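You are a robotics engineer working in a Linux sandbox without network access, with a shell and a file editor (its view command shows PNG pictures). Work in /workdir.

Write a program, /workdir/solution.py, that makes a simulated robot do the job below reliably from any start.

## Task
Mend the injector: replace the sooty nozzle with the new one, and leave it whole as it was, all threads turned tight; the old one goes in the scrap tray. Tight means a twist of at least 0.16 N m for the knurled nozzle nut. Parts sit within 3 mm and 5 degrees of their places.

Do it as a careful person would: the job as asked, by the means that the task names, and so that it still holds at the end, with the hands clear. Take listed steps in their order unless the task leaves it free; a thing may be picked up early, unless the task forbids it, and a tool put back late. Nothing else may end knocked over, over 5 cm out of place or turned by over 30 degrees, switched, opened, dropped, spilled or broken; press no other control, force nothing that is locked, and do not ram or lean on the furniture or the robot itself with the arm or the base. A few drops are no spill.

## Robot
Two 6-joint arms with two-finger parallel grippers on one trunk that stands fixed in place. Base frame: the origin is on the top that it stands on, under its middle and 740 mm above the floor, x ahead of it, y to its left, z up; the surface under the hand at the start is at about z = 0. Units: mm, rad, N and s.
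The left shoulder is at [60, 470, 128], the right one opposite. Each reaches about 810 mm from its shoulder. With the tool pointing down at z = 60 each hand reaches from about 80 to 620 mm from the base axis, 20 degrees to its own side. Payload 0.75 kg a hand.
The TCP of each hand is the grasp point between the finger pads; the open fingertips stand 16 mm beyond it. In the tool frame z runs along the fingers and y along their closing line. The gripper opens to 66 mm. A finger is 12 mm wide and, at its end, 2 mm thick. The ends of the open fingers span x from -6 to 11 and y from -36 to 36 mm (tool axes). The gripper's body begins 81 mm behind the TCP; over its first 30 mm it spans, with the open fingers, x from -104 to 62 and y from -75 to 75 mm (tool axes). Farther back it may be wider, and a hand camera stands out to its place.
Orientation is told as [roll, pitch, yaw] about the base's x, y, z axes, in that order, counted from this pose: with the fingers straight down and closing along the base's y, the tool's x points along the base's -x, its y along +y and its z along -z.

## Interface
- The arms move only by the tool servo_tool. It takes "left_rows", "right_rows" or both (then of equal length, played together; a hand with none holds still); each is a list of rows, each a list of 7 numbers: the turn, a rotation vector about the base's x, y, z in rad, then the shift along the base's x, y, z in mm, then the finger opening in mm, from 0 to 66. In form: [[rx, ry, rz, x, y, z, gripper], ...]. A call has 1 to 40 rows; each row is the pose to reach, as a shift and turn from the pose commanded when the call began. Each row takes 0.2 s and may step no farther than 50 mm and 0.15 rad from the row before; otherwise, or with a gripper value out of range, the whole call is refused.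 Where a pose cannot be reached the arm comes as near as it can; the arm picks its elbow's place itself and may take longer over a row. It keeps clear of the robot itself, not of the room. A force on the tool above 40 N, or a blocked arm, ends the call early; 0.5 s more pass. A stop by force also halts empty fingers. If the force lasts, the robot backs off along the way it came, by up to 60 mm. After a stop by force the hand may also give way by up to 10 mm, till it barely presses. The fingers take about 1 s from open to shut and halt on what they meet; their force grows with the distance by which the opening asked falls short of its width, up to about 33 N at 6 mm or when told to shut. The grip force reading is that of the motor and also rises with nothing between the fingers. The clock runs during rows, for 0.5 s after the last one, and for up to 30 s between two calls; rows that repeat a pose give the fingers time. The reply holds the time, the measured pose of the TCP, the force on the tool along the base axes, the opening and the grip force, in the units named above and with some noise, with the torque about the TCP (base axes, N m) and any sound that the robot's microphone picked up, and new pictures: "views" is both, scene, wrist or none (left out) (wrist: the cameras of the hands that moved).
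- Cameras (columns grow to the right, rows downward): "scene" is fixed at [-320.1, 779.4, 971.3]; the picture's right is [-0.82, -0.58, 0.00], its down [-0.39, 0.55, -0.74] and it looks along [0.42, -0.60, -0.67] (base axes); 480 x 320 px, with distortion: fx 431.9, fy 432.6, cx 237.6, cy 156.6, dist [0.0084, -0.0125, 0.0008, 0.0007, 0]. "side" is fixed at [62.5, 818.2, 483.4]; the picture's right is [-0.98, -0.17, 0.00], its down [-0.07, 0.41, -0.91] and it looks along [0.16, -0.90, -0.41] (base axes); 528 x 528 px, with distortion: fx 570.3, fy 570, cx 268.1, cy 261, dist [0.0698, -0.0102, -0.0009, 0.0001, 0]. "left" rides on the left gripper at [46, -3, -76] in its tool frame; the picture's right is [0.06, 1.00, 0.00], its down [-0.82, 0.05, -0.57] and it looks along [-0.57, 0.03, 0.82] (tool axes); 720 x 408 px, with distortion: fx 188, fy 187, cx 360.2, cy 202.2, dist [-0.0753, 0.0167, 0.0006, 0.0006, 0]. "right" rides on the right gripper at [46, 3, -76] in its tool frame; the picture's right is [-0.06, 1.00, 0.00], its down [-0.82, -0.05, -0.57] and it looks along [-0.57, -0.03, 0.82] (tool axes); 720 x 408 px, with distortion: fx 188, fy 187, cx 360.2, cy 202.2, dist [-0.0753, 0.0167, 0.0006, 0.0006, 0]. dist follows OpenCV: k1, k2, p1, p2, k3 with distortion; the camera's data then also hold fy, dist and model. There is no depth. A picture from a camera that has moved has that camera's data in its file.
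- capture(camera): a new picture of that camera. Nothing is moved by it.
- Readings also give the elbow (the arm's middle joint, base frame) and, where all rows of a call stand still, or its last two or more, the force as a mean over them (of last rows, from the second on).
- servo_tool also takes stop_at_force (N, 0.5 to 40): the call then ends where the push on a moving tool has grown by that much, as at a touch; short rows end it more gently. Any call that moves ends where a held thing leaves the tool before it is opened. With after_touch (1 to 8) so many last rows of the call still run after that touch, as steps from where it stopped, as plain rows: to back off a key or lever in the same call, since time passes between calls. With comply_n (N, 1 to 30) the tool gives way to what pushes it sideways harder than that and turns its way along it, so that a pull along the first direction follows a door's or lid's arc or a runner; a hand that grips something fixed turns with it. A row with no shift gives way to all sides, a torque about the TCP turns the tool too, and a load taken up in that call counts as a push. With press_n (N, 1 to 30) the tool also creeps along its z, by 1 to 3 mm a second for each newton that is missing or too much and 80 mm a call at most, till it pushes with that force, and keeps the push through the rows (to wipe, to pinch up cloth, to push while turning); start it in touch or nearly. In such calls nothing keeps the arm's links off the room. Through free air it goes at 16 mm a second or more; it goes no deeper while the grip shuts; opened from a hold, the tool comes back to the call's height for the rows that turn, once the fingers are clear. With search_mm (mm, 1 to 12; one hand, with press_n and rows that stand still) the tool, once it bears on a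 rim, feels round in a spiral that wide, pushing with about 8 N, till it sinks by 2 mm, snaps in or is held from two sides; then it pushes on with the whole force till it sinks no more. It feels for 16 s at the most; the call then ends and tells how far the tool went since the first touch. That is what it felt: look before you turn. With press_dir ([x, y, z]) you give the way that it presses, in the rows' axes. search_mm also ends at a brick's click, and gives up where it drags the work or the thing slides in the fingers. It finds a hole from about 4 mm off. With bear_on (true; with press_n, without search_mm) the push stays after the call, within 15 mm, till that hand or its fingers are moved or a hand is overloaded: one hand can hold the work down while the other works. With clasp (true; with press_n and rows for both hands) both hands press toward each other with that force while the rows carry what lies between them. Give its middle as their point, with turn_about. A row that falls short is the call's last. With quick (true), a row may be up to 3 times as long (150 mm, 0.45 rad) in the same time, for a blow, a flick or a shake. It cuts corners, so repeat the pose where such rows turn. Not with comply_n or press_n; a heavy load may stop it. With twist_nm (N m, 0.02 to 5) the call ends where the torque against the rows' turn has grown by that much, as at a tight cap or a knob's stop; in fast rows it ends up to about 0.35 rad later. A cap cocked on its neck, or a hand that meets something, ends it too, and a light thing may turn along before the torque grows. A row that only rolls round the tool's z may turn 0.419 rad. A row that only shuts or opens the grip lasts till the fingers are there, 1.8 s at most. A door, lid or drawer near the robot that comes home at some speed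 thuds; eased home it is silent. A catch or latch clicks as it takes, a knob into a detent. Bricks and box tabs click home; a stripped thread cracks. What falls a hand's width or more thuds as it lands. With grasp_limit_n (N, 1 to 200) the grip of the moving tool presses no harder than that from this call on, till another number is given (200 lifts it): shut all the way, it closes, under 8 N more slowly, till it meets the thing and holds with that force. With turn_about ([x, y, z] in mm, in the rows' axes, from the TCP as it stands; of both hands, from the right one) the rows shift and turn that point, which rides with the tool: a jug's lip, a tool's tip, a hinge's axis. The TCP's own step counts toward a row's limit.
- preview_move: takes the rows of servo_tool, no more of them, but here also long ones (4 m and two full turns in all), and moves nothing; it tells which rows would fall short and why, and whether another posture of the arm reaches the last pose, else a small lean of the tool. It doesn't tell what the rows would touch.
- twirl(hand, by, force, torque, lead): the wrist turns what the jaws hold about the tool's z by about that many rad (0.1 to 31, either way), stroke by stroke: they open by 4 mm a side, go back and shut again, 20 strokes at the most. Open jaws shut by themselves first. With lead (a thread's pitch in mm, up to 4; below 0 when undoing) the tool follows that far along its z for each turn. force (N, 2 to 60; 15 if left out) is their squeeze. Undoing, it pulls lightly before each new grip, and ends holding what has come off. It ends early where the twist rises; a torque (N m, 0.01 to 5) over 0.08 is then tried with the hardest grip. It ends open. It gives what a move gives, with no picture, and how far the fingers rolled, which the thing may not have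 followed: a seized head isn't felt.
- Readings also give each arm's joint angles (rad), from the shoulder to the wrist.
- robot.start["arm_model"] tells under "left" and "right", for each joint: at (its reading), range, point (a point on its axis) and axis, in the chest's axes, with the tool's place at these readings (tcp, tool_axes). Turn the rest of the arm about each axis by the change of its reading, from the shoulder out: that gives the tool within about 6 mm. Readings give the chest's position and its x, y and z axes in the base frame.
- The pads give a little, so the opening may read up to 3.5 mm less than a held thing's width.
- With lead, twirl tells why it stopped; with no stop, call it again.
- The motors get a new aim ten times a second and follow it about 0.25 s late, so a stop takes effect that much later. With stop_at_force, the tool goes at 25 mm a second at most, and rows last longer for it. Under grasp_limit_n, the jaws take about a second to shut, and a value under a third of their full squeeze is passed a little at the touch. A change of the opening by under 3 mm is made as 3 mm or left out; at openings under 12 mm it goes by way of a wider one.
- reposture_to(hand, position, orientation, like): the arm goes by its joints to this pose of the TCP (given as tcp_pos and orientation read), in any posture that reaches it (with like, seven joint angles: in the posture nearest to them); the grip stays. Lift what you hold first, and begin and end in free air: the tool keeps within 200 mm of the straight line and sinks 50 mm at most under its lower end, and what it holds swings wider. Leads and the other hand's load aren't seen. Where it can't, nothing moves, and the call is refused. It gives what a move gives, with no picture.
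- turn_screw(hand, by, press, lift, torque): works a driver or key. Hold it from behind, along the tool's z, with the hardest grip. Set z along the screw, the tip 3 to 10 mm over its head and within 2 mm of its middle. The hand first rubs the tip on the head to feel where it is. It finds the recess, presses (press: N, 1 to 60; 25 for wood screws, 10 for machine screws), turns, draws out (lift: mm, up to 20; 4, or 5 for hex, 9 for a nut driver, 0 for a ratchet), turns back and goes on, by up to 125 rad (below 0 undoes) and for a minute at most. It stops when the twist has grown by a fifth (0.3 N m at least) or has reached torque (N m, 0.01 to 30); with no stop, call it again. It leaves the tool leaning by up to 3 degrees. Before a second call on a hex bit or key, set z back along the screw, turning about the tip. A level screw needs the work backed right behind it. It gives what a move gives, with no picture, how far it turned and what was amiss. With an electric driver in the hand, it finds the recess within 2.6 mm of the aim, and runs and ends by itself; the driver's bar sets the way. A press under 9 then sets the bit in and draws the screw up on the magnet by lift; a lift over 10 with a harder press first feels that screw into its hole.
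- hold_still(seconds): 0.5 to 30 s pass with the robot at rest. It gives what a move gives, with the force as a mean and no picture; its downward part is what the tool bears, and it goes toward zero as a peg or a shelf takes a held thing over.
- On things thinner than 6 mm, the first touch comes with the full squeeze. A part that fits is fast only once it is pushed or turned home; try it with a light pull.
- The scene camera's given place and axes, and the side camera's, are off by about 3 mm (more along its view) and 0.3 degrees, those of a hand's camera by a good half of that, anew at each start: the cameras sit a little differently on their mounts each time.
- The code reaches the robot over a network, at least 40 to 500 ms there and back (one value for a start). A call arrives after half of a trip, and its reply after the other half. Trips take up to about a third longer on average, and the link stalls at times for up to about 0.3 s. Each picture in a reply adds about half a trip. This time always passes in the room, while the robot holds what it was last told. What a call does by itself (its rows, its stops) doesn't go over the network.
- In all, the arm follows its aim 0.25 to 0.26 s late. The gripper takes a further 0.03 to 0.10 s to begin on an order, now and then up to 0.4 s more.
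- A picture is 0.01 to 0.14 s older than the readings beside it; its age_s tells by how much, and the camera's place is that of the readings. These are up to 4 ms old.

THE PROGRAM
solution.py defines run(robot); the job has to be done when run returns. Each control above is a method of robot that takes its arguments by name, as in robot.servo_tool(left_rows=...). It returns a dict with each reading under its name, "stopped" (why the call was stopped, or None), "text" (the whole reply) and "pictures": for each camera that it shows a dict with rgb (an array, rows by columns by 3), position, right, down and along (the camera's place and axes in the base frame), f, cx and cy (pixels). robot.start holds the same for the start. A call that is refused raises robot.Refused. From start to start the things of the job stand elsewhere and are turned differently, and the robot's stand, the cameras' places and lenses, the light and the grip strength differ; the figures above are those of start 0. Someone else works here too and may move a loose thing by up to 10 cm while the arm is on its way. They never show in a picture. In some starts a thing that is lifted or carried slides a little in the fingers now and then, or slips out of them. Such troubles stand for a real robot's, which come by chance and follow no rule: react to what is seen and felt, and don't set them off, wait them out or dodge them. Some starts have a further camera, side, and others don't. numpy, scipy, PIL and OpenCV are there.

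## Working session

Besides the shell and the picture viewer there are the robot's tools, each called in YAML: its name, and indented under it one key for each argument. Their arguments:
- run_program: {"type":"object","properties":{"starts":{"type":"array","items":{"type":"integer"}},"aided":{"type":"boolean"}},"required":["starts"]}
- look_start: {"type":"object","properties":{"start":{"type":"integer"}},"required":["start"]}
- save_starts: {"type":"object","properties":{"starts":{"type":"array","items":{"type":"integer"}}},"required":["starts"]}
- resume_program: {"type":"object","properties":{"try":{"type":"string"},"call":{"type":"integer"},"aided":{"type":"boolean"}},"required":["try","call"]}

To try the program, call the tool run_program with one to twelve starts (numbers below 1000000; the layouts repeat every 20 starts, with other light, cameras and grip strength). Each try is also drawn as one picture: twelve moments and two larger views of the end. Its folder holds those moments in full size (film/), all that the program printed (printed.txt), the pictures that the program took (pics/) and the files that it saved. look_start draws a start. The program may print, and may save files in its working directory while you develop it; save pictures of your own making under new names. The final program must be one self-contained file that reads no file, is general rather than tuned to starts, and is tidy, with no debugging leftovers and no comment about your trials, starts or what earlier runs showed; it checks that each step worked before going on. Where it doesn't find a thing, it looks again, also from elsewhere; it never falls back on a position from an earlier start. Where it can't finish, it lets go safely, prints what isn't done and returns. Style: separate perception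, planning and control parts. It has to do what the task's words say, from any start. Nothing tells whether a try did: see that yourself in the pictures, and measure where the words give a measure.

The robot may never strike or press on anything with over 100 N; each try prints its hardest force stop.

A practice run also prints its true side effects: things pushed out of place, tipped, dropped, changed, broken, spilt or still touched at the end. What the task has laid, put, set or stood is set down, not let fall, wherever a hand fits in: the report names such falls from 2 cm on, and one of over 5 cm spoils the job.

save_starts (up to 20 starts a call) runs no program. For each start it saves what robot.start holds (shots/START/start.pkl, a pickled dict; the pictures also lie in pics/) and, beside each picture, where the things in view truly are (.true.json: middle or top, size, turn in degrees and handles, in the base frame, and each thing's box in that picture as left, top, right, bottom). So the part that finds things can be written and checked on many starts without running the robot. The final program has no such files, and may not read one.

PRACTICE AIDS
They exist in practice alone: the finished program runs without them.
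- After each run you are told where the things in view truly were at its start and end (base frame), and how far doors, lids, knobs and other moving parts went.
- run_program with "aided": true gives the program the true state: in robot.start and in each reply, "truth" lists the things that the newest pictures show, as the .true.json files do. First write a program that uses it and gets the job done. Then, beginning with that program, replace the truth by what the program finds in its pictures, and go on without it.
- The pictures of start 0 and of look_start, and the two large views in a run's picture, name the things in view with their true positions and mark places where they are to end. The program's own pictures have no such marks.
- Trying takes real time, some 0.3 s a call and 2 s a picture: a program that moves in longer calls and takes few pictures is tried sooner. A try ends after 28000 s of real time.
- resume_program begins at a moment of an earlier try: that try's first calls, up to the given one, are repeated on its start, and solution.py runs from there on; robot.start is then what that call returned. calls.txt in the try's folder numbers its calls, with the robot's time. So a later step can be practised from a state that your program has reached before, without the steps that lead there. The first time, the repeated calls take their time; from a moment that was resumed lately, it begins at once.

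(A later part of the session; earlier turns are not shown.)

```bash
cd /workdir; cat src/0*.py src/1*.py src/2*.py src/30*.py
```

```text
"""Replace the sooty nozzle of the injector with the new one.

The program has three parts. Perception fits outline models of the vise, the
parts and the fingers to the pictures. Planning picks hands, places and paths.
Control moves the soft arms and carries out and checks each step.
Units are mm, rad, N and s; poses are given in the base frame.
"""
import copy
import itertools
from collections import namedtuple

import cv2
import numpy as np
from scipy.spatial.transform import Rotation


# --------------------------------------------------------------------------
# Geometry
# --------------------------------------------------------------------------

UP = np.array([0.0, 0.0, 1.0])
TOOL_DOWN = np.diag([-1.0, 1.0, -1.0])
LEVER = np.array([200.0, 200.0, 200.0, 1.0, 1.0, 1.0])  # weighs a turn against a shift


def unit(v):
    return v / np.maximum(np.linalg.norm(v, axis=-1, keepdims=True), 1e-12)


def turn(rotvec):
    return Rotation.from_rotvec(np.array(rotvec, float)).as_matrix()


def rotvec(matrix):
    return Rotation.from_matrix(matrix).as_rotvec()


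def turn_between(a, b):
    """The smallest turn that takes the direction a to the direction b."""
    axis = np.cross(a, b)
    if np.linalg.norm(axis) < 1e-9 and np.dot(a, b) < 0:
        return turn(np.pi * unit(np.cross(a, np.eye(3)[np.argmin(np.abs(a))])))
    return turn(unit(axis) * np.arctan2(np.linalg.norm(axis), np.dot(a, b)))


def angle_between(a, b):
    return float(np.arctan2(np.linalg.norm(np.cross(a, b)), np.dot(a, b)))


def wrap(angle):
    return (angle + np.pi) % (2 * np.pi) - np.pi


def skew(v):
    return np.array([[0, -v[2], v[1]], [v[2], 0, -v[0]], [-v[1], v[0], 0.0]])


def spread(tilt, shift, pivot=(0, 0, 0)):
    """Covariance of a small motion (turn, shift) from its standard deviations, with the turns about the pivot."""
    root = np.diag(np.r_[np.ones(3) * tilt, np.ones(3) * shift])
    root[3:, :3] = skew(pivot) @ root[:3, :3]
    return root @ root.T


class Pose:
    """A rigid placement: axes R (as columns) and origin p."""

    def __init__(self, R=None, p=(0, 0, 0)):
        self.R = np.eye(3) if R is None else np.array(R, float)
        self.p = np.array(p, float)

    def __matmul__(self, other):
        return Pose(self.R @ other.R, self.apply(other.p))

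    @property
    def axis(self):
        return self.R[:, 2]

    def apply(self, points):
        return np.asarray(points, float) @ self.R.T + self.p

    def local(self, points):
        return (np.asarray(points, float) - self.p) @ self.R

    def inverse(self):
        return Pose(self.R.T, -self.p @ self.R)

    def nudged(self, motion):
        """Turned about its origin by motion[:3] and shifted by motion[3:]."""
        return Pose(turn(motion[:3]) @ self.R, self.p + motion[3:])

    def shifted(self, shift):
        return Pose(self.R, self.p + shift)

    def motion_to(self, other):
        return np.r_[rotvec(other.R @ self.R.T), other.p - self.p]


def stood(pose):
    """The pose set upright on the table."""
    return Pose(turn(UP * np.arctan2(pose.R[1, 0], pose.R[0, 0])), pose.p * [1, 1, 0])


# --------------------------------------------------------------------------
# Perception: shapes and their outlines
# --------------------------------------------------------------------------

# A cue mixes red, green and blue so that a shape is higher than what is behind it.
ANY = (0.0, 0.0, 0.0)
BLUE = (-1.0, 0.0, 1.0)
DARK = (-0.3, -0.5, -0.7)
BRIGHT = (0.9, 0.2, 0.0)
COPPER = (1.1, -1.2, -0.3)
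RED = (0.5, -1.2, 0.0)
GLINT = (0.0, 0.3, 0.9)


class Outline:
    """Points on a contour, with tangent, outward normal, cue, weight and an outward offset in pixels."""

    FIELDS = ("points", "tangents", "normals", "offsets", "cues", "weights")

    def __init__(self, points, tangents, normals, offsets=0.0, cues=ANY, weights=1.0):
        count = len(points)
        self.points = np.reshape(points, (count, 3))
        self.tangents = np.broadcast_to(tangents, (count, 3))
        self.normals = np.broadcast_to(normals, (count, 3))
        self.offsets = np.broadcast_to(offsets, count)
        self.cues = np.broadcast_to(cues, (count, 3))
        self.weights = np.broadcast_to(weights, count)

    def __len__(self):
        return len(self.points)

    def __getitem__(self, keep):
        return Outline(*(getattr(self, name)[keep] for name in self.FIELDS))

    @classmethod
    def join(cls, pieces):
        pieces = [cls(np.zeros((0, 3)), UP, UP)] + list(pieces)
        return cls(*(np.concatenate([getattr(piece, name) for piece in pieces]) for name in cls.FIELDS))

    def styled(self, cues, weights):
        return Outline(self.points, self.tangents, self.normals, self.offsets, cues, weights)

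    def placed(self, pose):
        return Outline(pose.apply(self.points), self.tangents @ pose.R.T, self.normals @ pose.R.T,
                       self.offsets, self.cues, self.weights)


def midpoints(count):
    return (np.arange(count) + 0.5) / count


class Box:
    """An upright box with rounded edges."""

    def __init__(self, low, high, cue=ANY, weight=1.0, spacing=5.0, rounding=1.0):
        self.low, self.high = np.array(low, float), np.array(high, float)
        self.cue, self.weight, self.spacing, self.rounding = cue, weight, spacing, rounding

    def outline(self, eye):
        low, high = self.low + self.rounding, self.high - self.rounding
        pieces = []
        for a, b, c in ((0, 1, 2), (1, 2, 0), (2, 0, 1)):
            along = low[a] + (high[a] - low[a]) * (0.03 + 0.94 * midpoints(int((high[a] - low[a]) / self.spacing) + 1))
            for sign_b, sign_c in ((-1, -1), (-1, 1), (1, -1), (1, 1)):
                corner = np.where([sign_b > 0, sign_c > 0], high[[b, c]], low[[b, c]])
                sight = corner - eye[[b, c]]
                normal = unit(np.array([-sight[1], sight[0]]))
                if normal[0] * sign_b * normal[1] * sign_c > 0:
                    normal *= np.sign(normal[0] * sign_b)
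                    points, normals = np.zeros((len(along), 3)), np.zeros(3)
                    points[:, a], points[:, [b, c]] = along, corner + self.rounding * normal
                    normals[[b, c]] = normal
                    pieces.append(Outline(points, np.eye(3)[a], normals))
        return Outline.join(pieces)

    def hides(self, eye, points, margin):
        """Whether the box, grown sideways by the margin, lies between the eye and each point."""
        grow = np.array([margin, margin, min(margin, 0)])
        rays = points - eye + 1e-9
        ends = np.stack([(self.low - grow - eye) / rays, (self.high + grow - eye) / rays])
        enter, leave = ends.min(0).max(1), ends.max(0).min(1)
        return (enter < leave) & (enter < 1) & (leave > 0)


class Lathe:
    """A solid of revolution round z; its profile of (height, radius) runs from foot to top.

    Creases are the indices of profile corners whose rims show inside the silhouette.
    """

    def __init__(self, profile, cue=ANY, weight=1.0, spacing=2.5, creases=(), centre=(0, 0)):
        self.profile = np.array(profile, float)
        self.cue, self.weight, self.spacing, self.creases = cue, weight, spacing, creases
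        self.centre = np.r_[centre, 0.0]
        steps = np.diff(self.profile, axis=0)
        self.slopes = np.r_[-np.pi / 2, np.arctan2(-steps[:, 1], steps[:, 0]), np.pi / 2]

    def outline(self, eye):
        eye = eye - self.centre
        reach, bearing = max(np.hypot(*eye[:2]), 1e-6), np.arctan2(eye[1], eye[0])
        pieces = []
        for i, (height, radius) in enumerate(self.profile):
            pieces.append(self._rim(i, height, radius, reach, bearing, eye[2]))
            if i + 1 < len(self.profile):
                pieces += self._flanks(i, reach, bearing, eye[2])
        outline = Outline.join(pieces)
        outline.points += self.centre
        return outline

    def _rim(self, i, height, radius, reach, bearing, eye_height):
        offsets = (midpoints(max(8, int(2 * np.pi * radius / self.spacing))) - 0.5) * 2 * np.pi
        below, above = (np.cos(slope) * (reach * np.cos(offsets) - radius) + np.sin(slope) * (eye_height - height) > 0
                       for slope in self.slopes[i:i + 2])
        shown = (below != above) & (self.slopes[i] < self.slopes[i + 1])
        if i in self.creases:
            shown |= below & above
        angles = bearing + offsets[shown]
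        radial = np.c_[np.cos(angles), np.sin(angles), 0 * angles]
        slope = self.slopes[i:i + 2].mean()
        return Outline(radial * radius + UP * height, np.cross(UP, radial), radial * np.cos(slope) + UP * np.sin(slope))

    def _flanks(self, i, reach, bearing, eye_height):
        (z0, r0), (z1, r1), slope = self.profile[i], self.profile[i + 1], self.slopes[i + 1]
        cosine = (r0 + np.tan(slope) * (z0 - eye_height)) / reach
        if z1 - z0 < 1.5 or abs(cosine) > 0.98:
            return []
        pieces = []
        for angle in bearing + np.arccos(cosine) * np.array([-1, 1]):
            radial = np.array([np.cos(angle), np.sin(angle), 0])
            foot, top = radial * r0 + UP * z0, radial * r1 + UP * z1
            seen = np.linalg.norm(np.cross(top - foot, unit(
                np.array([reach * np.cos(bearing), reach * np.sin(bearing), eye_height]) - foot)))
            along = midpoints(int(seen / self.spacing) + 1)[:, None]
            pieces.append(Outline(foot + along * (top - foot), unit(top - foot),
                                  radial * np.cos(slope) + UP * np.sin(slope)))
        return pieces

    def hides(self, eye, points, margin):
        """Whether the solid, grown sideways by the margin, lies between the eye and each point."""
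        heights, radii = self.profile.T
        start, rays = eye - self.centre, points - eye + 1e-9
        flat = (rays[:, :2] ** 2).sum(1)
        nearest = -(rays[:, :2] @ start[:2]) / flat
        half = np.sqrt(np.maximum(nearest ** 2 - (start[:2] @ start[:2] - (radii.max() + margin) ** 2) / flat, 0))
        caps = (heights[[0, -1], None] + np.array([[0.2], [-0.2]]) - start[2]) / rays[:, 2]
        enter = np.maximum(np.maximum(nearest - half, caps.min(0)), 0)
        leave = np.minimum(np.minimum(nearest + half, caps.max(0)), 1)
        hidden = enter < leave
        along = enter[hidden, None] + (leave - enter)[hidden, None] * midpoints(24)
        probes = start + along[..., None] * rays[hidden, None]
        inside = np.hypot(probes[..., 0], probes[..., 1]) < np.interp(probes[..., 2], heights, radii) + margin
        hidden[hidden] = inside.any(1)
        return hidden


class Ring:
    """A thin bright line round z, where a chamfer or a groove catches the light."""

    def __init__(self, height, radius, weight=1.0, spacing=1.5):
        self.height, self.radius = height, radius
        self.cue, self.weight, self.spacing = GLINT, weight, spacing

    def outline(self, eye):
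        angles = np.arctan2(eye[1], eye[0]) + (midpoints(int(2.6 * self.radius / self.spacing)) - 0.5) * 2.6
        radial = np.c_[np.cos(angles), np.sin(angles), 0 * angles]
        points = radial * self.radius + UP * self.height
        return Outline.join(Outline(points, np.cross(UP, radial), side * (radial - UP), 1.1) for side in (-1, 1))

    def hides(self, eye, points, margin):
        return np.zeros(len(points), bool)


class Wire:
    """A chain of straight edges, each with a direction that points out of the body."""

    def __init__(self, corners, normals, cue=ANY, weight=1.0, spacing=2.0):
        self.corners, self.normals = np.array(corners, float), np.array(normals, float)
        self.cue, self.weight, self.spacing = cue, weight, spacing

    def outline(self, eye):
        pieces = []
        for start, end, normal in zip(self.corners, self.corners[1:], self.normals):
            along = 0.1 + 0.8 * midpoints(int(np.linalg.norm(end - start) / self.spacing) + 3)[:, None]
            pieces.append(Outline(start + along * (end - start), unit(end - start), normal))
        return Outline.join(pieces)

    def hides(self, eye, points, margin):
        return np.zeros(len(points), bool)


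class Model:
    """Shapes that move as one. Shapes without weight only hide the others."""

    def __init__(self, *shapes):
        self.shapes = shapes

    def __add__(self, other):
        return Model(*self.shapes, *other.shapes)

    def outline(self, eye):
        outline = Outline.join(shape.outline(eye).styled(shape.cue, shape.weight)
                               for shape in self.shapes if shape.weight > 0)
        short = outline.points + unit(eye - outline.points) * 0.8
        hidden = np.zeros(len(outline), bool)
        for shape in self.shapes:
            margin = -0.3 if shape.weight > 0 else 0.5
            hidden |= shape.hides(eye, short, margin)
        return outline[~hidden]

    def hides(self, eye, points, margin):
        return np.any([shape.hides(eye, points, margin) for shape in self.shapes], axis=0)


# --------------------------------------------------------------------------
# Perception: pictures and the fitting of models
# --------------------------------------------------------------------------

TABLE_COLOUR = np.array([0.75, 0.56, 0.42], np.float32)
WORK_AREA = np.array([[x, y, 0.0] for x in range(40, 441, 10) for y in range(-340, 341, 10)])
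EDGE_CONTRAST = 0.04


def sample(image, pixels, mode=cv2.INTER_LINEAR):
    """The image's values at an array of pixels of shape (rows, columns, 2)."""
    return cv2.remap(image, np.ascontiguousarray(pixels, np.float32), None, mode, borderMode=cv2.BORDER_REPLICATE)


class View:
    """A picture with its camera's pose, its colours balanced on the table."""

    def __init__(self, picture, pose=None):
        self.rgb = np.asarray(picture["rgb"])
        self.focal = np.array([picture["f"], picture.get("fy", picture["f"])], float)
        self.centre = np.array([picture["cx"], picture["cy"]], float)
        self.dist = np.array(picture.get("dist", np.zeros(5)), float)
        self.pose = pose or self.given_pose(picture)
        self.free = np.ones(self.rgb.shape[:2], np.uint8)
        self.blockers = []
        self.image = self.rgb.astype(np.float32) * (TABLE_COLOUR / self._table_colour())
        self._slopes = {}

    @staticmethod
    def given_pose(picture):
        axes = np.array([picture["right"], picture["down"], picture["along"]], float).T
        return Pose(Rotation.from_matrix(axes).as_matrix(), picture["position"])

    def _table_colour(self):
        pixels = self.project(WORK_AREA[self.sees(WORK_AREA)]).round().astype(int)
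        colours = self.rgb[pixels[:, 1], pixels[:, 0]].astype(np.float32) + 1
        red, green, blue = colours.T
        wooden = (red > 1.12 * blue) & (red < 1.75 * green) & (green > blue) & (red > 0.5 * np.percentile(np.r_[red, 0], 75))
        if wooden.sum() < 20:
            return TABLE_COLOUR * max(float(np.percentile(self.rgb, 75)), 20.0) * 1.5
        return np.median(colours[wooden], axis=0)

    def project(self, points):
        local = self.pose.local(points)
        flat = np.clip(local[..., :2] / np.maximum(local[..., 2:], 1e-3), -4, 4)
        x, y = flat[..., 0], flat[..., 1]
        k1, k2, p1, p2, k3 = self.dist
        r2 = x * x + y * y
        gain = 1 + r2 * (k1 + r2 * (k2 + r2 * k3))
        bent = np.stack([x * gain + 2 * p1 * x * y + p2 * (r2 + 2 * x * x),
                         y * gain + p1 * (r2 + 2 * y * y) + 2 * p2 * x * y], -1)
        return bent * self.focal + self.centre

    def rays(self, pixels):
        matrix = np.array([[self.focal[0], 0, self.centre[0]], [0, self.focal[1], self.centre[1]], [0, 0, 1]])
        flat = cv2.undistortPoints(np.reshape(pixels, (-1, 1, 2)).astype(float), matrix, self.dist)[:, 0]
        return unit(np.c_[flat, np.ones(len(flat))] @ self.pose.R.T)

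    def on_level(self, pixels, height):
        """Where the rays of these pixels meet the level plane at this height."""
        rays = self.rays(pixels)
        return self.pose.p + rays * ((height - self.pose.p[2]) / np.minimum(rays[:, 2], -1e-3))[:, None]

    def sees(self, points):
        """Whether each point lies in the picture and is hidden by nothing known."""
        local, pixels = self.pose.local(points), self.project(points).round().astype(int)
        seen = np.hypot(local[:, 0], local[:, 1]) < 1.2 * local[:, 2] * np.hypot(*(self.centre / self.focal))
        seen &= (pixels >= 3).all(1) & (pixels < np.array(self.free.shape[::-1]) - 3).all(1)
        seen[seen] = self.free[pixels[seen, 1], pixels[seen, 0]] > 0
        for model, pose in self.blockers:
            seen &= ~model.hides(pose.local(self.pose.p), pose.local(points), 1.0)
        return seen

    def slopes(self, blur):
        """The blurred image's slopes along the columns and the rows."""
        if blur not in self._slopes:
            smooth = cv2.GaussianBlur(self.image, (0, 0), blur)
            gain = np.hypot(blur, 1) / 2
            self._slopes[blur] = [cv2.Sobel(smooth, -1, dx, 1 - dx, ksize=1, scale=gain) for dx in (1, 0)]
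        return self._slopes[blur]


def respond(slopes, cues):
    """The edge strength of colour slopes (..., points, 3) for each point's cue."""
    return np.where(cues.any(-1), (slopes * cues).sum(-1), 0.7 * np.linalg.norm(slopes, axis=-1))


class Trace:
    """A model's visible outline in a view, and how it moves there with the model."""

    def __init__(self, view, model, pose):
        outline = model.outline(pose.local(view.pose.p)).placed(pose)
        self.view, self.outline = view, outline[view.sees(outline.points)]
        points = self.outline.points
        self.pixels = view.project(points)
        by_shift = np.stack([view.project(points + 0.05 * e) - self.pixels for e in np.eye(3)], -1) / 0.05
        self.motion = np.concatenate([np.cross((points - pose.p)[:, None], by_shift), by_shift], -1)
        tangents = unit(np.einsum("nij,nj->ni", by_shift, self.outline.tangents))
        normals = np.c_[tangents[:, 1], -tangents[:, 0]]
        outward = np.einsum("ni,nij,nj->n", normals, by_shift, self.outline.normals)
        self.normals = normals * np.where(outward < 0, -1, 1)[:, None]
        self.pixels += self.normals * self.outline.offsets[:, None]
        self.across = np.einsum("ni,nij->nj", self.normals, self.motion)

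    def scores(self, motions, blur):
        """How well the outline lies on edges after each of these small motions."""
        pixels = self.pixels + (motions @ self.motion.reshape(-1, 6).T).reshape(len(motions), -1, 2)
        normals = self.normals.astype(np.float32)
        slopes = sum(sample(slope, pixels) * -normals[:, [i]] for i, slope in enumerate(self.view.slopes(blur)))
        strength = np.maximum(respond(slopes, self.outline.cues.astype(np.float32)), 0)
        return (strength / (strength + EDGE_CONTRAST)) @ self.outline.weights

    def edges(self, reach):
        """For each point, how far out the best edge within reach lies, and its strength."""
        steps = np.arange(-reach - 1, reach + 1.01, 0.5)
        line = self.pixels + steps[:, None, None] * self.normals
        sideways = self.normals[:, ::-1] * [1, -1]
        profile = sum(sample(self.view.image, line + k * sideways, cv2.INTER_CUBIC) for k in (-1, 0, 1)) / 3
        strength = respond(profile[:-2] - profile[2:], self.outline.cues)
        before, here, after = strength[:-2], strength[1:-1], strength[2:]
        peaks = np.where((here >= before) & (here >= after), np.maximum(here, 0), 0)
        best = (peaks * np.exp(-0.5 * (steps[2:-2, None] / reach) ** 2)).argmax(0), np.arange(len(self.pixels))
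        bend = np.minimum(before[best] - 2 * here[best] + after[best], -1e-9)
        return steps[2:-2][best[0]] + 0.25 * np.clip((before[best] - after[best]) / bend, -2, 2), peaks[best]


class Fit:
    """A model's fitted pose with its covariance, and the share of its outline that was found."""

    def __init__(self, pose, covariance, support=0.0, count=0, merit=-np.inf):
        self.pose, self.covariance = pose, covariance
        self.support, self.count, self.merit = support, count, merit


def refine(view, model, expected, covariance, pose=None, reaches=(3, 2, 2)):
    """Draw the model's outline onto the nearest edges, held to the expected pose by the covariance."""
    pose, stiffness = pose or expected, np.zeros((7, 7))
    stiffness[:6, :6], stiffness[6, 6] = np.linalg.inv(covariance), 1 / 0.15 ** 2
    for reach in reaches:
        trace = Trace(view, model, pose)
        if len(trace.pixels) < 6:
            return Fit(expected, covariance)
        offsets, strength = trace.edges(reach)
        clear = np.clip(strength / EDGE_CONTRAST - 0.25, 0, 1)
        # The last unknown is a swelling of the whole outline, as blur and glare make it.
        effect = np.c_[trace.across, np.ones(len(offsets))]
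        so_far, step = np.r_[expected.motion_to(pose), 0], np.zeros(7)
        for tolerance in np.geomspace(reach / 2, 0.5, 5):
            misses = offsets - effect @ step
            weights = trace.outline.weights * clear / (1 + (misses / tolerance) ** 2) ** 2 / 0.6 ** 2
            information = effect.T @ (effect * weights[:, None]) + stiffness
            step = np.linalg.solve(information, effect.T @ (weights * offsets) - stiffness @ so_far)
        pose = pose.nudged(step[:6])
    found = trace.outline.weights @ (clear * np.exp(-0.5 * ((offsets - effect @ step) / 0.6) ** 2))
    strain = (so_far + step) @ stiffness @ (so_far + step)
    return Fit(pose, np.linalg.inv(information)[:6, :6], found / trace.outline.weights.sum(), len(offsets),
               found - 0.5 * strain)


def search(view, model, expected, covariance, tries=3):
    """Find the model anywhere within the covariance: anneal random guesses, then refine the best."""
    random = np.random.default_rng(0)
    trace = Trace(view, model, expected)
    if len(trace.pixels) < 6:
        return Fit(expected, covariance)
    root = np.linalg.cholesky(covariance)
    # Guesses are drawn along the directions in which the outline moves most and least.
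    _, pixels_per_sigma, modes = np.linalg.svd(trace.motion.reshape(-1, 6) @ root, full_matrices=False)
    pixels_per_sigma /= np.sqrt(len(trace.pixels))
    to_motion = modes @ root.T
    fits = [refine(view, model, expected, covariance)]
    for _ in range(tries):
        guesses = random.normal(size=(1200 if pixels_per_sigma[0] > 3 else 300, 6)) * 1.2
        for blur, jitter in ((2.0, 2.0), (2.0, 1.4), (1.2, 1.0), (1.2, 0.7), (0.7, 0.5), (0.7, 0.0)):
            merits = trace.scores(guesses @ to_motion, blur) - 0.3 * (guesses ** 2).sum(1)
            best = guesses[np.argsort(-merits)[:30]]
            guesses = np.repeat(best, 10, axis=0)
            guesses += random.normal(size=guesses.shape) * np.minimum(jitter / (pixels_per_sigma + 1e-9), 0.5)
        fits.append(refine(view, model, expected, covariance, expected.nudged(best[0] @ to_motion)))
    return max(fits, key=lambda fit: fit.merit)


# --------------------------------------------------------------------------
# Perception: models of the things
# --------------------------------------------------------------------------

VISE_SIZE = (83.0, 115.0)
PLATE_HEIGHT = 9.85
TRAY_SIZE = (130.0, 100.0)

# The vise's frame lies on the table under the injector, with x toward the fixed jaw.
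VISE = Model(
    Box((-41.5, -57.5, 0), (41.5, 57.5, PLATE_HEIGHT), BLUE),
    Box((0.5, -29.7, 9.85), (24, 29.7, 41.6), weight=0),
    Box((-23.5, -29.7, 11.9), (1.2, 29.7, 41.6), DARK, 0.5),
    *(Lathe([(9.85, 6.27), (11.15, 6.27), (15.0, 5.0)], BRIGHT, spacing=3.5, centre=(x, y))
      for x in (-28.95, 28.95) for y in (-46, 46)),
    Box((10, -7, 48), (36, 7, 62), weight=0),
    Box((-29, -26, 24), (-21, -14, 36), weight=0),
    Box((-29, 14, 24), (-21, 26, 36), weight=0),
    Lathe([(41.6, 12.8), (68.6, 12.8), (70, 10.7)], DARK, 0.3),
    Lathe([(71, 10.2), (82, 10.2)], weight=0))
STACK = Model(
    Lathe([(73.5, 14.22), (107, 14.22), (119, 13), (121, 11)], ANY, 0.3),
    Lathe([(120.9, 10.44), (132.5, 10.44), (133, 9.94)], COPPER, 1.5),
    Lathe([(133, 4.86), (142.6, 4.86), (147.6, 0.73)], DARK, 1.5, 1.5))
TRAY_FLOOR = 4.0
TRAY_HULL = Model(Box((-65, -50, 0), (65, 50, 25), RED, rounding=2.0))
TRAY = Model(Box((-65, -50, 0), (65, 50, TRAY_FLOOR - 1), weight=0),
             *(Box((x, -50, 0), (x + 5, 50, 25), weight=0) for x in (-65, 60)),
             *(Box((-65, y, 0), (65, y + 5, 25), weight=0) for y in (-50, 45)))
THREAD_PITCH, THREAD_TURNS = 1.5, 4
THREAD_LENGTH = THREAD_PITCH * THREAD_TURNS
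NUT_HOME = 73.0  # the height of the tight nut's foot


class Part:
    """A round part of the injector. Its frame lies in the middle of its foot.

    Its foot is at the seat's height when it has been put on the injector. On
    its way there it is lined up at each of the stations; at the first it is
    clear of all below it. It is gripped at the grip height, where it has the
    given width, and lies at pad_x along the tool's x.
    """

    def __init__(self, name, model, radius, height, seat, stations, grip_height, width, pad_x):
        self.name, self.model, self.radius, self.height = name, model, radius, height
        self.seat, self.stations = seat, stations
        self.grip_height, self.width, self.pad_x = grip_height, width, pad_x
        self.opening = width + 24
        self.pose = None

    def middle(self, pose):
        return pose.apply(UP * self.height / 2)

    def resting(self, point, tip=0.0, heading=0.0):
        """The pose on a level floor with its middle over the point, tipped by 0, 90 or 180 degrees toward the heading."""
        axes = turn(UP * heading) @ turn([0, tip, 0])
        rise = self.radius if np.sin(tip) > 0.5 else self.height / 2
        return Pose(axes, point + UP * rise - axes[:, 2] * self.height / 2)

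    def lying(self, point, count):
        return [self.resting(point, np.pi / 2, heading) for heading in midpoints(count) * 2 * np.pi]

    def doubt(self, pose, shift, heading):
        """The covariance of a resting pose that is known to within this shift and heading."""
        return spread([0.006, 0.006, heading], [shift, shift, 1.2], pose.axis * self.height / 2)


def make_parts():
    spacer = Model(Lathe([(0, 9.4), (9.8, 9.4)], ANY, 1.0, 2.0, creases=(0, 1)),
                   Lathe([(9.8, 2.3), (16.2, 2.3), (16.8, 1.5)], ANY, 0.5, 1.2, creases=(0,)))
    sooty = Model(Lathe([(0, 9.25), (21.6, 9.25), (21.61, 4.6), (48.8, 4.6), (53.5, 0.5)], DARK, 1.0, 1.5))
    shiny = Model(Lathe([(0, 9.4), (21.6, 9.4)], ANY, 0.4, 1.5),
                  Lathe([(21.61, 4.6), (49.7, 4.6), (53.7, 0.5)], ANY, 0.7, 1.5, creases=(1,)),
                  Ring(21.5, 9.2), Ring(12.5, 9.25, 0.6))
    nut = Model(Lathe([(-0.001, 11.0), (0, 13.5), (1.2, 14.4), (34, 14.4), (35, 13.5), (45.1, 13.5), (48, 11.44),
                       (48.001, 5.45)], ANY, 1.0, 2.0, creases=(0, 5, 6, 7)))
    sleeve = Model(Lathe([(0, 10.44), (11.5, 10.44), (12, 9.94), (12.001, 5.6)], ANY, 1.0, 1.5, creases=(2, 3)))
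    return (Part("spacer", spacer, 9.5, 17, 84, (100, 93), 7, 19, 2.5),
            Part("sooty nozzle", sooty, 9.5, 54, 94, (114, 105), 34, 9, 2.0),
            Part("new nozzle", shiny, 9.5, 54, 94, (114, 105), 34, 9, 2.0),
            Part("nut", nut, 14.5, 48, NUT_HOME + THREAD_LENGTH, (157, 126, 108), 23, 29, 0.0),
            Part("sleeve", sleeve, 10.5, 12, 121, (158, 150), 7.5, 21, 2.5))


# A finger's contour in the tool frame, with y counted outward from its pad.
FINGER = np.array([(16.73, 23.91, -32.58), (7.82, 0.08, 16.75), (-2.36, -0.06, 16.12), (-26.06, 6.5, -48.04)])
FINGER_SHADOW = np.array([(18.5, 110, -36), (18.5, 20, -34), *FINGER[1:3], (-33, 4, -68), (-20, 110, -75)])


def at_opening(corners, gap, side):
    return (corners + [0, gap / 2, 0]) * [1, side, 1]


def fingers(gap):
    return Model(*(Wire(at_opening(FINGER, gap, side), [(1, 0, 0), (0, -side, 0), (0, -side, 0)], DARK)
                   for side in (-1, 1)))


def mask_fingers(view, tool, gap):
    """Mark the part of a hand camera's picture that the gripper fills."""
    height, width = view.free.shape
    for side in (-1, 1):
        corners = at_opening(FINGER_SHADOW, gap, side)
        border = np.concatenate([np.linspace(a, b, 12) for a, b in zip(corners[:4], corners[1:5])])
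        pixels = view.project(tool.apply(border))
        edge = width * (side > 0)
        polygon = np.r_[pixels, [(pixels[-1, 0], height), (edge, height), (edge, pixels[0, 1])]]
        cv2.fillPoly(view.free, [polygon.round().astype(np.int32)], 0)
    view.free[int(0.92 * height):] = 0
    view.free = cv2.erode(view.free, np.ones((5, 5), np.uint8))
```

```bash
cd /workdir; cat src/40*.py src/50*.py src/60*.py
```

```text
# --------------------------------------------------------------------------
# Perception: finding things on the table
# --------------------------------------------------------------------------

CELL = 4.0
GRID = np.stack(np.meshgrid(np.arange(-120, 680, CELL), np.arange(-560, 560, CELL), indexing="ij"), -1)
SEARCH_CENTRE, SEARCH_SPAN = np.array([240.0, 0.0]), np.array([300.0, 420.0])


def cells(points):
    """The grid's row and column under each point."""
    index = np.round((np.asarray(points)[..., :2] - GRID[0, 0]) / CELL).astype(int)
    return tuple(np.moveaxis(np.clip(index, 0, np.array(GRID.shape[:2]) - 1), -1, 0))


def is_wood(colours):
    red, green, blue = np.moveaxis(colours + 0.01, -1, 0)
    return (red > 1.3 * blue) & (red > 1.12 * green) & (red < 1.62 * green) & (red > 0.2) & (blue < 0.8)


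def is_blue(colours):
    return colours[..., 2] > 1.15 * colours[..., 0] + 0.02


def is_red(colours):
    red, green, blue = np.moveaxis(colours + 0.01, -1, 0)
    return (red > 1.65 * green) & (blue > 0.8 * green) & (red > 0.15)


def top_down(view, height):
    """The picture laid on the grid at this height, and the cells that it sees."""
    points = np.dstack([GRID, np.full(GRID.shape[:2], height)])
    seen = view.sees(points.reshape(-1, 3)).reshape(GRID.shape[:2])
    return sample(cv2.GaussianBlur(view.image, (0, 0), 0.8), view.project(points)), seen


def match_rectangle(inside, outside, size):
    """The best match of a rectangle with maps of what speaks for its inside and its surroundings.

    Returns its pose and the score, which is 1 for a perfect match.
    """
    best_score, best_pose = -np.inf, None
    span = np.arange(-26, 27) * CELL
    offsets = np.stack([*np.meshgrid(span, span, indexing="ij"), np.zeros((len(span),) * 2)], -1)
    for yaw in np.arange(0, np.pi, np.pi / 36):
        beyond = (np.abs(offsets @ turn(UP * yaw))[..., :2] - np.array(size) / 2).max(-1)
        core = np.clip(0.5 - beyond / CELL, 0, 1)
        border = (beyond < 16) * (1 - core)
        scores = (cv2.filter2D(np.float32(inside), -1, core / core.sum(), borderType=cv2.BORDER_CONSTANT)
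                  + cv2.filter2D(np.float32(outside), -1, border / border.sum(), borderType=cv2.BORDER_CONSTANT)) / 2
        cell = np.unravel_index(scores.argmax(), scores.shape)
        if scores[cell] > best_score:
            best_score, best_pose = scores[cell], Pose(turn(UP * yaw), (*GRID[cell], 0))
    return best_pose, best_score


def fit_vise(view, guess, doubt, tries):
    """The better fit of the vise with the injector, one way round or the other."""
    return max((search(view, VISE + STACK, guess.nudged(np.r_[UP * yaw, 0, 0, 0]), doubt, tries) for yaw in (0, np.pi)),
               key=lambda fit: fit.merit)


def find_vise(view):
    """The fit of the vise to a blue plate with wood round it, or None."""
    colours, seen = top_down(view, 10)
    blue, wood = is_blue(colours) & seen, is_wood(colours) & seen
    guess, score = match_rectangle(2.0 * blue - wood, wood - 0.5 * (seen & ~wood), VISE_SIZE)
    if score < 0.4:
        return None
    fit = fit_vise(view, guess, spread([0.04, 0.04, 0.08], [6, 6, 5]), 2)
    return fit if fit.support > 0.35 and fit.count > 60 else None


def fit_tray(view, guess, shift):
    fit = search(view, TRAY_HULL, guess, spread([0.004, 0.004, 0.012 * shift], [shift, shift, 1.0]))
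    return fit if fit.support > 0.45 and fit.count > 30 else None


def find_tray(view):
    """The fit of the tray to a red patch, or None."""
    colours, seen = top_down(view, 21)
    red = is_red(colours) & seen
    wood = is_wood(colours) & seen & ~red
    guess, score = match_rectangle(red - 0.7 * wood, 0.5 * wood - red, TRAY_SIZE)
    return fit_tray(view, guess, 8) if score > 0.3 else None


def chart_table(views):
    """The cells that show bare wood, and those that something large covers."""
    votes = np.zeros(GRID.shape[:2])
    for view in views:
        colours, seen = top_down(view, 0)
        votes += seen * np.where(is_wood(colours), 1, -0.8)
    covered = cv2.morphologyEx(np.uint8(votes < 0), cv2.MORPH_OPEN, disc(12))
    covered = cv2.morphologyEx(covered, cv2.MORPH_CLOSE, disc(36)) > 0
    return (votes > 0) & ~covered, covered


def disc(radius):
    size = 2 * int(round(radius / CELL)) + 1
    return cv2.getStructuringElement(cv2.MORPH_ELLIPSE, (size, size))


def bare_pixels(view, covered):
    """The pixels in which nothing that is known stands before the table."""
    height, width = view.free.shape
    pixels = np.stack(np.meshgrid(np.arange(1, width, 3), np.arange(1, height, 3)), -1)
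    floor = view.on_level(pixels, 0)
    bare = view.sees(floor) & ~covered[cells(floor)] & (np.abs(floor[:, :2] - SEARCH_CENTRE) < SEARCH_SPAN).all(1)
    bare = cv2.resize(np.uint8(bare).reshape(pixels.shape[:2]), (width, height), interpolation=cv2.INTER_NEAREST)
    return cv2.erode(bare, np.ones((7, 7), np.uint8)) > 0


def find_spots(view, covered):
    """The middles of the small patches that stand out from the table, clearest first."""
    bare = bare_pixels(view, covered)
    if bare.sum() < 500:
        return []
    smooth = np.sqrt(cv2.GaussianBlur(view.image, (0, 0), 0.8))
    share = cv2.GaussianBlur(np.float32(bare), (0, 0), 12)[..., None] + 1e-6
    filled = np.where(bare[..., None], smooth, cv2.GaussianBlur(smooth * bare[..., None], (0, 0), 12) / share)
    ground = cv2.medianBlur(np.uint8(np.clip(filled * 200, 0, 255)), 61).astype(np.float32) / 200
    tint = np.log((smooth + 0.05) / (ground + 0.05))
    relief = np.abs(cv2.Laplacian(cv2.GaussianBlur(smooth.mean(-1), (0, 0), 1.0), -1)) / (ground.mean(-1) + 0.05)
    strength = 2 * np.abs(tint[..., 2] - tint[..., 0]) + 0.3 * np.abs(tint.mean(-1)) + 4 * relief
    level = np.median(strength[bare])
    strength = cv2.GaussianBlur(strength * bare, (0, 0), 1.2)
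    marked = cv2.morphologyEx(np.uint8(strength > 0.06 + 1.6 * level), cv2.MORPH_CLOSE, np.ones((5, 5), np.uint8))
    count, labels = cv2.connectedComponents(marked)
    spots = []
    for label in range(1, count):
        rows, columns = np.nonzero(labels == label)
        if len(rows) >= 20 and cv2.distanceTransform(np.uint8(labels == label), cv2.DIST_L2, 3).max() > 2:
            spots.append((float(strength[rows, columns].sum()), np.array([columns.mean(), rows.mean()])))
    return [middle for _, middle in sorted(spots, key=lambda spot: -spot[0])]


def fit_resting(view, part, point, shift, tries):
    """The best fit of the part as it stands, lies or stands on its head at about this point of the floor."""
    guesses = [part.resting(point), part.resting(point, np.pi), *part.lying(point, 8)]
    sight = point + UP * part.radius - view.pose.p
    fits = []
    for guess in guesses:
        guess = guess.shifted(sight * [1, 1, 0] * (part.middle(guess)[2] - point[2] - part.radius) / sight[2])
        fits.append(search(view, part.model, guess, part.doubt(guess, shift, 0.25), tries))
    return max(fits, key=lambda fit: fit.support * min(fit.count, 25))


def sight_part(views, part, covered, floor):
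    """Fits of the part to the spots in the views, the most likely first and one for each place."""
    fits = []
    for view in views:
        for middle in find_spots(view, covered)[:5]:
            level = floor(view.on_level(middle, part.radius)[0])
            point = view.on_level(middle, level + part.radius)[0] - UP * part.radius
            fits.append(fit_resting(view, part, point, 5, 1))
    fits = sorted((fit for fit in fits if fit.support > 0.3 and fit.count > 25), key=lambda fit: -fit.support)
    places = []
    for fit in fits:
        near = [place for place in places if np.linalg.norm(part.middle(place[0].pose) - part.middle(fit.pose)) < 25]
        near[0].append(fit) if near else places.append([fit])
    places.sort(key=lambda place: -sum(fit.support - 0.25 for fit in place))
    return [place[0] for place in places]


def settled(part, pose):
    """The pose with the part's axis exactly upright or level, whichever is nearer."""
    axis = unit(pose.axis * ([0, 0, 1] if abs(pose.axis[2]) > 0.7 else [1, 1, 0]))
    return Pose(turn_between(UP, axis), part.middle(pose) - axis * part.height / 2)


def identify(view, part, point):
    """The pose in which a close view shows the part at about this point of the floor, or None."""
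    pose = settled(part, fit_resting(view, part, point, 6, 2).pose)
    fit = search(view, part.model, pose, part.doubt(pose, 2, 0.06))
    return settled(part, fit.pose) if fit.support > 0.42 else None


# --------------------------------------------------------------------------
# Planning: kinematics
# --------------------------------------------------------------------------

JOINTS = [0, 1, 3, 4, 5, 6]
REACH = 588.0  # of the wrist from the shoulder, short of a straight elbow


def tool_axes(yaw=0.0, lean=0.0):
    """The tool's axes with its fingers leant out toward the bearing that the yaw gives."""
    return turn(UP * yaw) @ turn([0, -lean, 0]) @ TOOL_DOWN


def yaw_of(pose):
    return float(np.arctan2(-pose.R[0, 1], pose.R[1, 1]))


class Chain:
    """The joints of one arm, from the robot's own description. Waist and roll count anticlockwise from above."""

    def __init__(self, start, hand):
        model, chest = start["arm_model"][hand], np.array(start["chest position"], float)
        home, ranges, points, axes = (np.array(model[key], float)[JOINTS] for key in ("at", "range", "point", "axis"))
        self.signs = np.ones(6)
        self.signs[[0, 5]] = np.sign(axes[[0, 5], 2])
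        self.home, self.ranges = home * self.signs, np.sort(ranges * self.signs[:, None])
        self.points, self.axes = points + chest, unit(axes) * self.signs[:, None]
        self.tool = Pose(Rotation.from_matrix(np.transpose(model["tool_axes"])).as_matrix(), model["tcp"] + chest)
        self.shoulder, self.wrist = self.points[1], self.tool.local(self.points[4])

    def bearing(self, point):
        return float(np.arctan2(point[1] - self.shoulder[1], point[0] - self.shoulder[0]))

    def posture(self, pose):
        """The joint angles with the elbow up that reach the pose with room to spare, or None."""
        wrist = pose.apply(self.wrist)
        if not 170 < np.linalg.norm(wrist - self.shoulder) < REACH:
            return None
        waist = self.bearing(wrist)
        angles = self.solve(pose, np.array([waist, 0.3, 1.2, 0, 1.6, wrap(yaw_of(pose) - waist)]))
        if angles is None or abs(angles[3]) > 1.5 or angles[4] < 0.25:
            return None
        angles[5] = wrap(angles[5])
        return angles if np.abs(angles - np.clip(angles, *(self.ranges + [0.08, -0.08]).T)).max() == 0 else None

    def place(self, angles):
        """The tool's pose at these joint angles, and its motion for each joint's turn."""
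        turns = Rotation.from_rotvec(self.axes * (angles - self.home)[:, None]).as_matrix()
        link, axes, points = Pose(), [], []
        for R, axis, point in zip(turns, self.axes, self.points):
            axes.append(link.R @ axis)
            points.append(link.apply(point))
            link = link @ Pose(R, point - R @ point)
        tool = link @ self.tool
        return tool, np.r_[np.transpose(axes), np.cross(axes, tool.p - np.array(points)).T]

    def solve(self, pose, angles):
        """The joint angles near the given ones that reach the pose, or None."""
        for _ in range(40):
            tool, jacobian = self.place(angles)
            miss = tool.motion_to(pose)
            if np.abs(miss * LEVER).max() < 0.005:
                return angles
            step = np.linalg.lstsq(jacobian * LEVER[:, None], miss * LEVER, rcond=1e-4)[0]
            angles = angles + step * min(1, 0.3 / np.abs(step).max())
        return None


# --------------------------------------------------------------------------
# Planning: room, stances and routes
# --------------------------------------------------------------------------

PAD_Z = 10.0  # where along the tool's z the pads take hold
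MARGINS = (0, 8, 16, 28)
COLLIDING = 90  # the crowding of points that break all margins
GRIP_ANGLES = np.radians(np.arange(-180, 180, 10))
MOST_LEAN = np.radians(52)
MOST_LEAN_AT_INJECTOR = np.radians(32)

Plan = namedtuple("Plan", "cost arm axes goal")


def lattice(*ranges):
    return np.stack(np.meshgrid(*(np.linspace(*r) for r in ranges)), -1).reshape(-1, 3)


def tip_points(gap):
    """Points on the ends of the fingers, in the tool frame."""
    finger = np.r_[lattice((-3, 8, 2), (0, 3, 2), (16, 16, 1)), lattice((-11, 13, 3), (0, 12, 2), (0, -8, 2))]
    return np.r_[at_opening(finger, gap, -1), at_opening(finger, gap, 1)]


def body_points(gap):
    """Points round the rest of the gripper, in the tool frame."""
    finger = np.r_[lattice((-22, 18, 4), (0, 25, 3), (-20, -32, 2)), lattice((-33, 32, 6), (0, 42, 4), (-45, -45, 1))]
    return np.r_[at_opening(finger, gap, -1), at_opening(finger, gap, 1),
                 lattice((-104, 62, 14), (-75, 75, 13), (-76, -76, 1)),
                 lattice((30, 50, 2), (-25, 25, 4), (-64, -64, 1)),
                 lattice((-104, 62, 2), (-75, 75, 7), (-111, -140, 2)),
                 lattice((-60, 60, 2), (-60, 60, 5), (-170, -240, 3))]


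def part_points(part):
    angles = midpoints(10) * 2 * np.pi
    rim = np.c_[np.cos(angles), np.sin(angles), 0 * angles] * part.radius
    return np.r_[rim, rim + UP * part.height]


def grasp_pose(part, pose, axes):
    """The tool's pose, with these axes, that grips the part at this pose."""
    return Pose(axes, pose.apply(UP * part.grip_height) - axes @ [part.pad_x, 0, PAD_Z])


class Bench:
    """What is known of the things on the table."""

    def __init__(self):
        self.parts = self.spacer, self.sooty, self.new, self.nut, self.sleeve = make_parts()
        self.vise = self.tray = None
        self.whole = False  # whether the injector is still as it was found
        self.bare = self.covered = np.zeros(GRID.shape[:2], bool)

    def assume_whole(self):
        self.whole = True
        for part in (self.spacer, self.sooty, self.sleeve):
            part.pose = self.seat(part)
        self.nut.pose = self.vise.shifted(UP * NUT_HOME)

    def seat(self, part):
        return self.vise.shifted(UP * part.seat)

    def on_injector(self, pose):
        return pose is not None and pose.p[2] > 60 and np.linalg.norm((pose.p - self.vise.p)[:2]) < 8

    def in_tray(self, point):
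        return self.tray is not None and (np.abs(self.tray.local(point)[:2]) < np.array(TRAY_SIZE) / 2 - 4).all()

    def stack(self):
        """The parts on the injector, the lowest first."""
        return [part for part in self.parts if self.on_injector(part.pose)]

    def floor(self, point):
        """The height of what a thing rests on at this point."""
        if (np.abs(self.vise.local(point)[:2]) < np.array(VISE_SIZE) / 2).all():
            return PLATE_HEIGHT
        return TRAY_FLOOR if self.in_tray(point) else 0.0

    def clearing(self, part, pose):
        """How far the hand must rise from its grip on the part to be clear, with the part or without it."""
        over = part.height - part.grip_height + 22
        return max(over, part.stations[0] - pose.p[2]) if self.on_injector(pose) else max(over, 36)

    def blockers(self, but=None):
        """The models of the known things with their poses, without the given model."""
        things = [(VISE, self.vise), (TRAY, self.tray)] + [(part.model, part.pose) for part in self.parts]
        return [(model, pose) for model, pose in things if pose is not None and model is not but]

    def room(self, but=None, injector=True):
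        """The free room over the table, without this part and, if asked, without the injector."""
        # What covers the table and is not known is taken to rise steeply, as a leaning card does.
        depth = cv2.distanceTransform(np.uint8(self.covered), cv2.DIST_L2, 3) * CELL
        heights = np.where(self.covered, np.minimum(3 * depth, 270), -100).astype(np.float32)
        floor = np.dstack([GRID, np.zeros(GRID.shape[:2])])

        def stand(inside, height):
            heights[inside] = np.maximum(heights[inside], height)

        def round_about(point, radius):
            return np.linalg.norm(GRID - point[:2], axis=-1) < radius + CELL / 2

        stand(round_about(np.zeros(2), 35), 900)
        if self.tray is not None:
            beyond = (np.abs(self.tray.local(floor)[..., :2]) - np.array(TRAY_SIZE) / 2).max(-1)
            stand(np.abs(beyond + 3) < 6, 25)
        if self.vise is not None:
            local = np.abs(self.vise.local(floor)[..., :2])
            stand((local < [43, 59]).all(-1), 15)
            stand((local < [31, 31]).all(-1), 42)
            stand((local < [38, 9]).all(-1), 62)
            if injector:
                stand(round_about(self.vise.p, 13), 84)
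        for part in self.parts:
            if part.pose is not None and part is not but and (injector or not self.on_injector(part.pose)):
                top = part.pose.apply(part_points(part))[:, 2].max()
                for height in (0, part.height / 2, part.height):
                    stand(round_about(part.pose.apply(UP * height), part.radius), top)
        return Room(heights)


class Room:
    """A map of heights, grown by each of the margins."""

    def __init__(self, heights):
        self.layers = [cv2.dilate(heights, disc(margin)) + 0.6 * margin for margin in MARGINS]

    def crowding(self, points):
        """Nothing where all points keep the widest margin, and more for each margin that they break."""
        under = cells(points)
        shares = np.array([np.mean(points[..., 2] < np.maximum(layer[under], -2)) for layer in self.layers])
        return float((shares > 0) @ np.array([60, 25, 8, 2]) + 60 * shares.sum())


def stances(chain, pose, angle):
    """The yaws and leans at which the fingers close level across a part at this pose, at this angle to its axis."""
    tip = angle_between(pose.axis, UP)
    if np.sin(tip) < 0.2:
        ways = [(chain.bearing(pose.p) + roll, np.pi * round(tip / np.pi)) for roll in np.arange(-2.6, 2.61, 0.2)]
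    else:
        heading = np.arctan2(pose.axis[1], pose.axis[0])
        ways = [(heading, tip), (heading + np.pi, -tip)]
    return [(yaw, wrap(angle - tip)) for yaw, tip in ways]


class Site:
    """A pose at which a part is to be gripped or let go, with the room round it."""

    def __init__(self, bench, part, pose):
        self.part, self.pose, self.rise = part, pose, UP * bench.clearing(part, pose)
        self.room = bench.room(but=part, injector=not bench.on_injector(pose))
        self.most_lean = MOST_LEAN_AT_INJECTOR if bench.on_injector(pose) else MOST_LEAN
        self.tips, self.body = tip_points(part.opening), body_points(part.opening)

    def stance(self, chain, angle, limit=np.inf, leeway=0.0):
        """The cost and the tool's axes of the best grip at this angle from which the hand can also rise."""
        options = []
        for yaw, lean in stances(chain, self.pose, angle):
            cost = 20 * abs(lean) + 30 * lean ** 2 + 1.5 * abs(wrap(yaw - chain.bearing(self.pose.p)))
            if abs(lean) < self.most_lean + leeway and cost < limit:
                grasp = grasp_pose(self.part, self.pose, tool_axes(yaw, lean))
                crowding = self.room.crowding(grasp.apply(self.body))
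                if crowding < COLLIDING:
                    options.append((cost + crowding + 0.5 * self.room.crowding(grasp.apply(self.tips)), grasp))
        for cost, grasp in sorted(options, key=lambda option: option[0]):
            if cost < limit and all(chain.posture(pose) is not None for pose in (grasp, grasp.shifted(self.rise))):
                return cost, grasp.R
        return np.inf, None


def plan_carry(arms, start, end):
    """The best way to carry a part between two sites, with the first arm preferred, or None."""
    best = Plan(np.inf, None, None, end.pose)
    for rank, arm in enumerate(arms):
        for angle in sorted(GRIP_ANGLES, key=abs):
            first, axes = start.stance(arm.chain, angle, best.cost - 12 * rank)
            if axes is not None:
                cost = 12 * rank + first + end.stance(arm.chain, angle, best.cost - 12 * rank - first)[0]
                best = Plan(cost, arm, axes, end.pose) if cost < best.cost else best
    return best if best.arm else None


def cheapest(plans):
    return min(filter(None, plans), key=lambda plan: plan.cost, default=None)


def rest_sites(bench, part):
    """Bare places round the vise where the part can stand, the nearest and roomiest first."""
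    taken = ~bench.bare | (bench.room(but=part).layers[0] > 0)
    space = cv2.distanceTransform(np.uint8(~taken), cv2.DIST_L2, 5) * CELL
    options = []
    for radius in (105, 125, 150, 180, 220):
        for angle in np.arange(0, 2 * np.pi, np.pi / 12):
            point = bench.vise.p + radius * np.array([np.cos(angle), np.sin(angle), 0])
            if space[cells(point)] > 36 and not bench.in_tray(point):
                options.append((0.15 * radius + 0.3 * max(0, 70 - space[cells(point)]) - 0.02 * point[0], point))
    chosen = []
    for _, point in sorted(options, key=lambda option: option[0]):
        if all(np.linalg.norm(point - other) > 45 for other in chosen):
            chosen.append(point)
            yield Site(bench, part, part.resting(point))


def plan_aside(arm, bench, part):
    """The carry that stands the part on the table, or None."""
    start = Site(bench, part, part.pose)
    plans = filter(None, (plan_carry([arm], start, rest) for rest in rest_sites(bench, part)))
    return cheapest(plan._replace(cost=plan.cost + 2 * rank) for rank, plan in enumerate(itertools.islice(plans, 4)))


def plan_step(arms, bench, part, goals):
    """The first carry toward one of the goals, or None.

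    It ends on the table where the part must change hands, be stood up, or first be laid so that it can be stood up.
    """
    start, ends = Site(bench, part, part.pose), [Site(bench, part, goal) for goal in goals]
    plan = cheapest(plan_carry(arms, start, end) for end in ends)
    if plan is not None:
        return plan
    rests = (rest for rest in rest_sites(bench, part) if plan_carry(arms, rest, ends[0]))
    rests = list(itertools.islice(rests, 6))
    plan = cheapest(plan_carry(arms, start, rest) for rest in rests)
    for rest in rests:
        if plan is None:
            for site in (Site(bench, part, pose) for pose in part.lying(rest.pose.p, 12)):
                first, second = plan_carry(arms, start, site), plan_carry(arms, site, rest)
                if first and second:
                    plan = cheapest([plan, first._replace(cost=first.cost + second.cost)])
    return plan


def plan_hover(arms, bench, part, pose):
    """An arm and a pose of its tool from which it has a close view of a part at this pose, or None."""
    site = Site(bench, part, pose.shifted(UP * bench.clearing(part, pose)))
    site.rise = 0
    plan = plan_carry(arms, site, site)
    return plan and (plan.arm, grasp_pose(part, site.pose, plan.axes))


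def highest_over(chain, pose, height):
    """The joint angles for the pose raised to this height, or as near to it as the arm reaches."""
    for z in [*np.arange(height, pose.p[2], -8), pose.p[2]]:
        angles = chain.posture(Pose(pose.R, [*pose.p[:2], z]))
        if angles is not None:
            return angles
    return None


def plan_route(chain, angles, goal, points, room):
    """The lowest way up, over and down from these joint angles to the goal that has room for the points.

    Returns the poses between which the joints move evenly, or None.
    """
    start, best_cost, best = chain.place(angles)[0], np.inf, None
    for height in np.arange(max(min(start.p[2], goal.p[2]), 76), 340, 12):
        first, last = (highest_over(chain, pose, height) for pose in (start, goal))
        if last is None or 0.12 * height > best_cost:
            break
        way = [chain.place(between)[0] for between in np.linspace(angles if first is None else first, last, 30)]
        cost = room.crowding(np.array([pose.apply(points) for pose in way])) + 0.12 * height
        if cost < best_cost:
            best_cost, best = cost, (way[0], way[-1])
    return best


def plan_view(chain, point, lean):
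    """A pose for looking down on the point from high up, drawn toward the shoulder as far as the reach demands."""
    axes = tool_axes(0, lean)
    for share in np.arange(0, 1, 0.02):
        x, y = point[:2] + share * (chain.shoulder[:2] - point[:2])
        pose = Pose(axes, [np.clip(x - 10, 165, 270), y, 405] - axes @ chain.wrist)
        if chain.posture(pose) is not None:
            return pose
    return None
```

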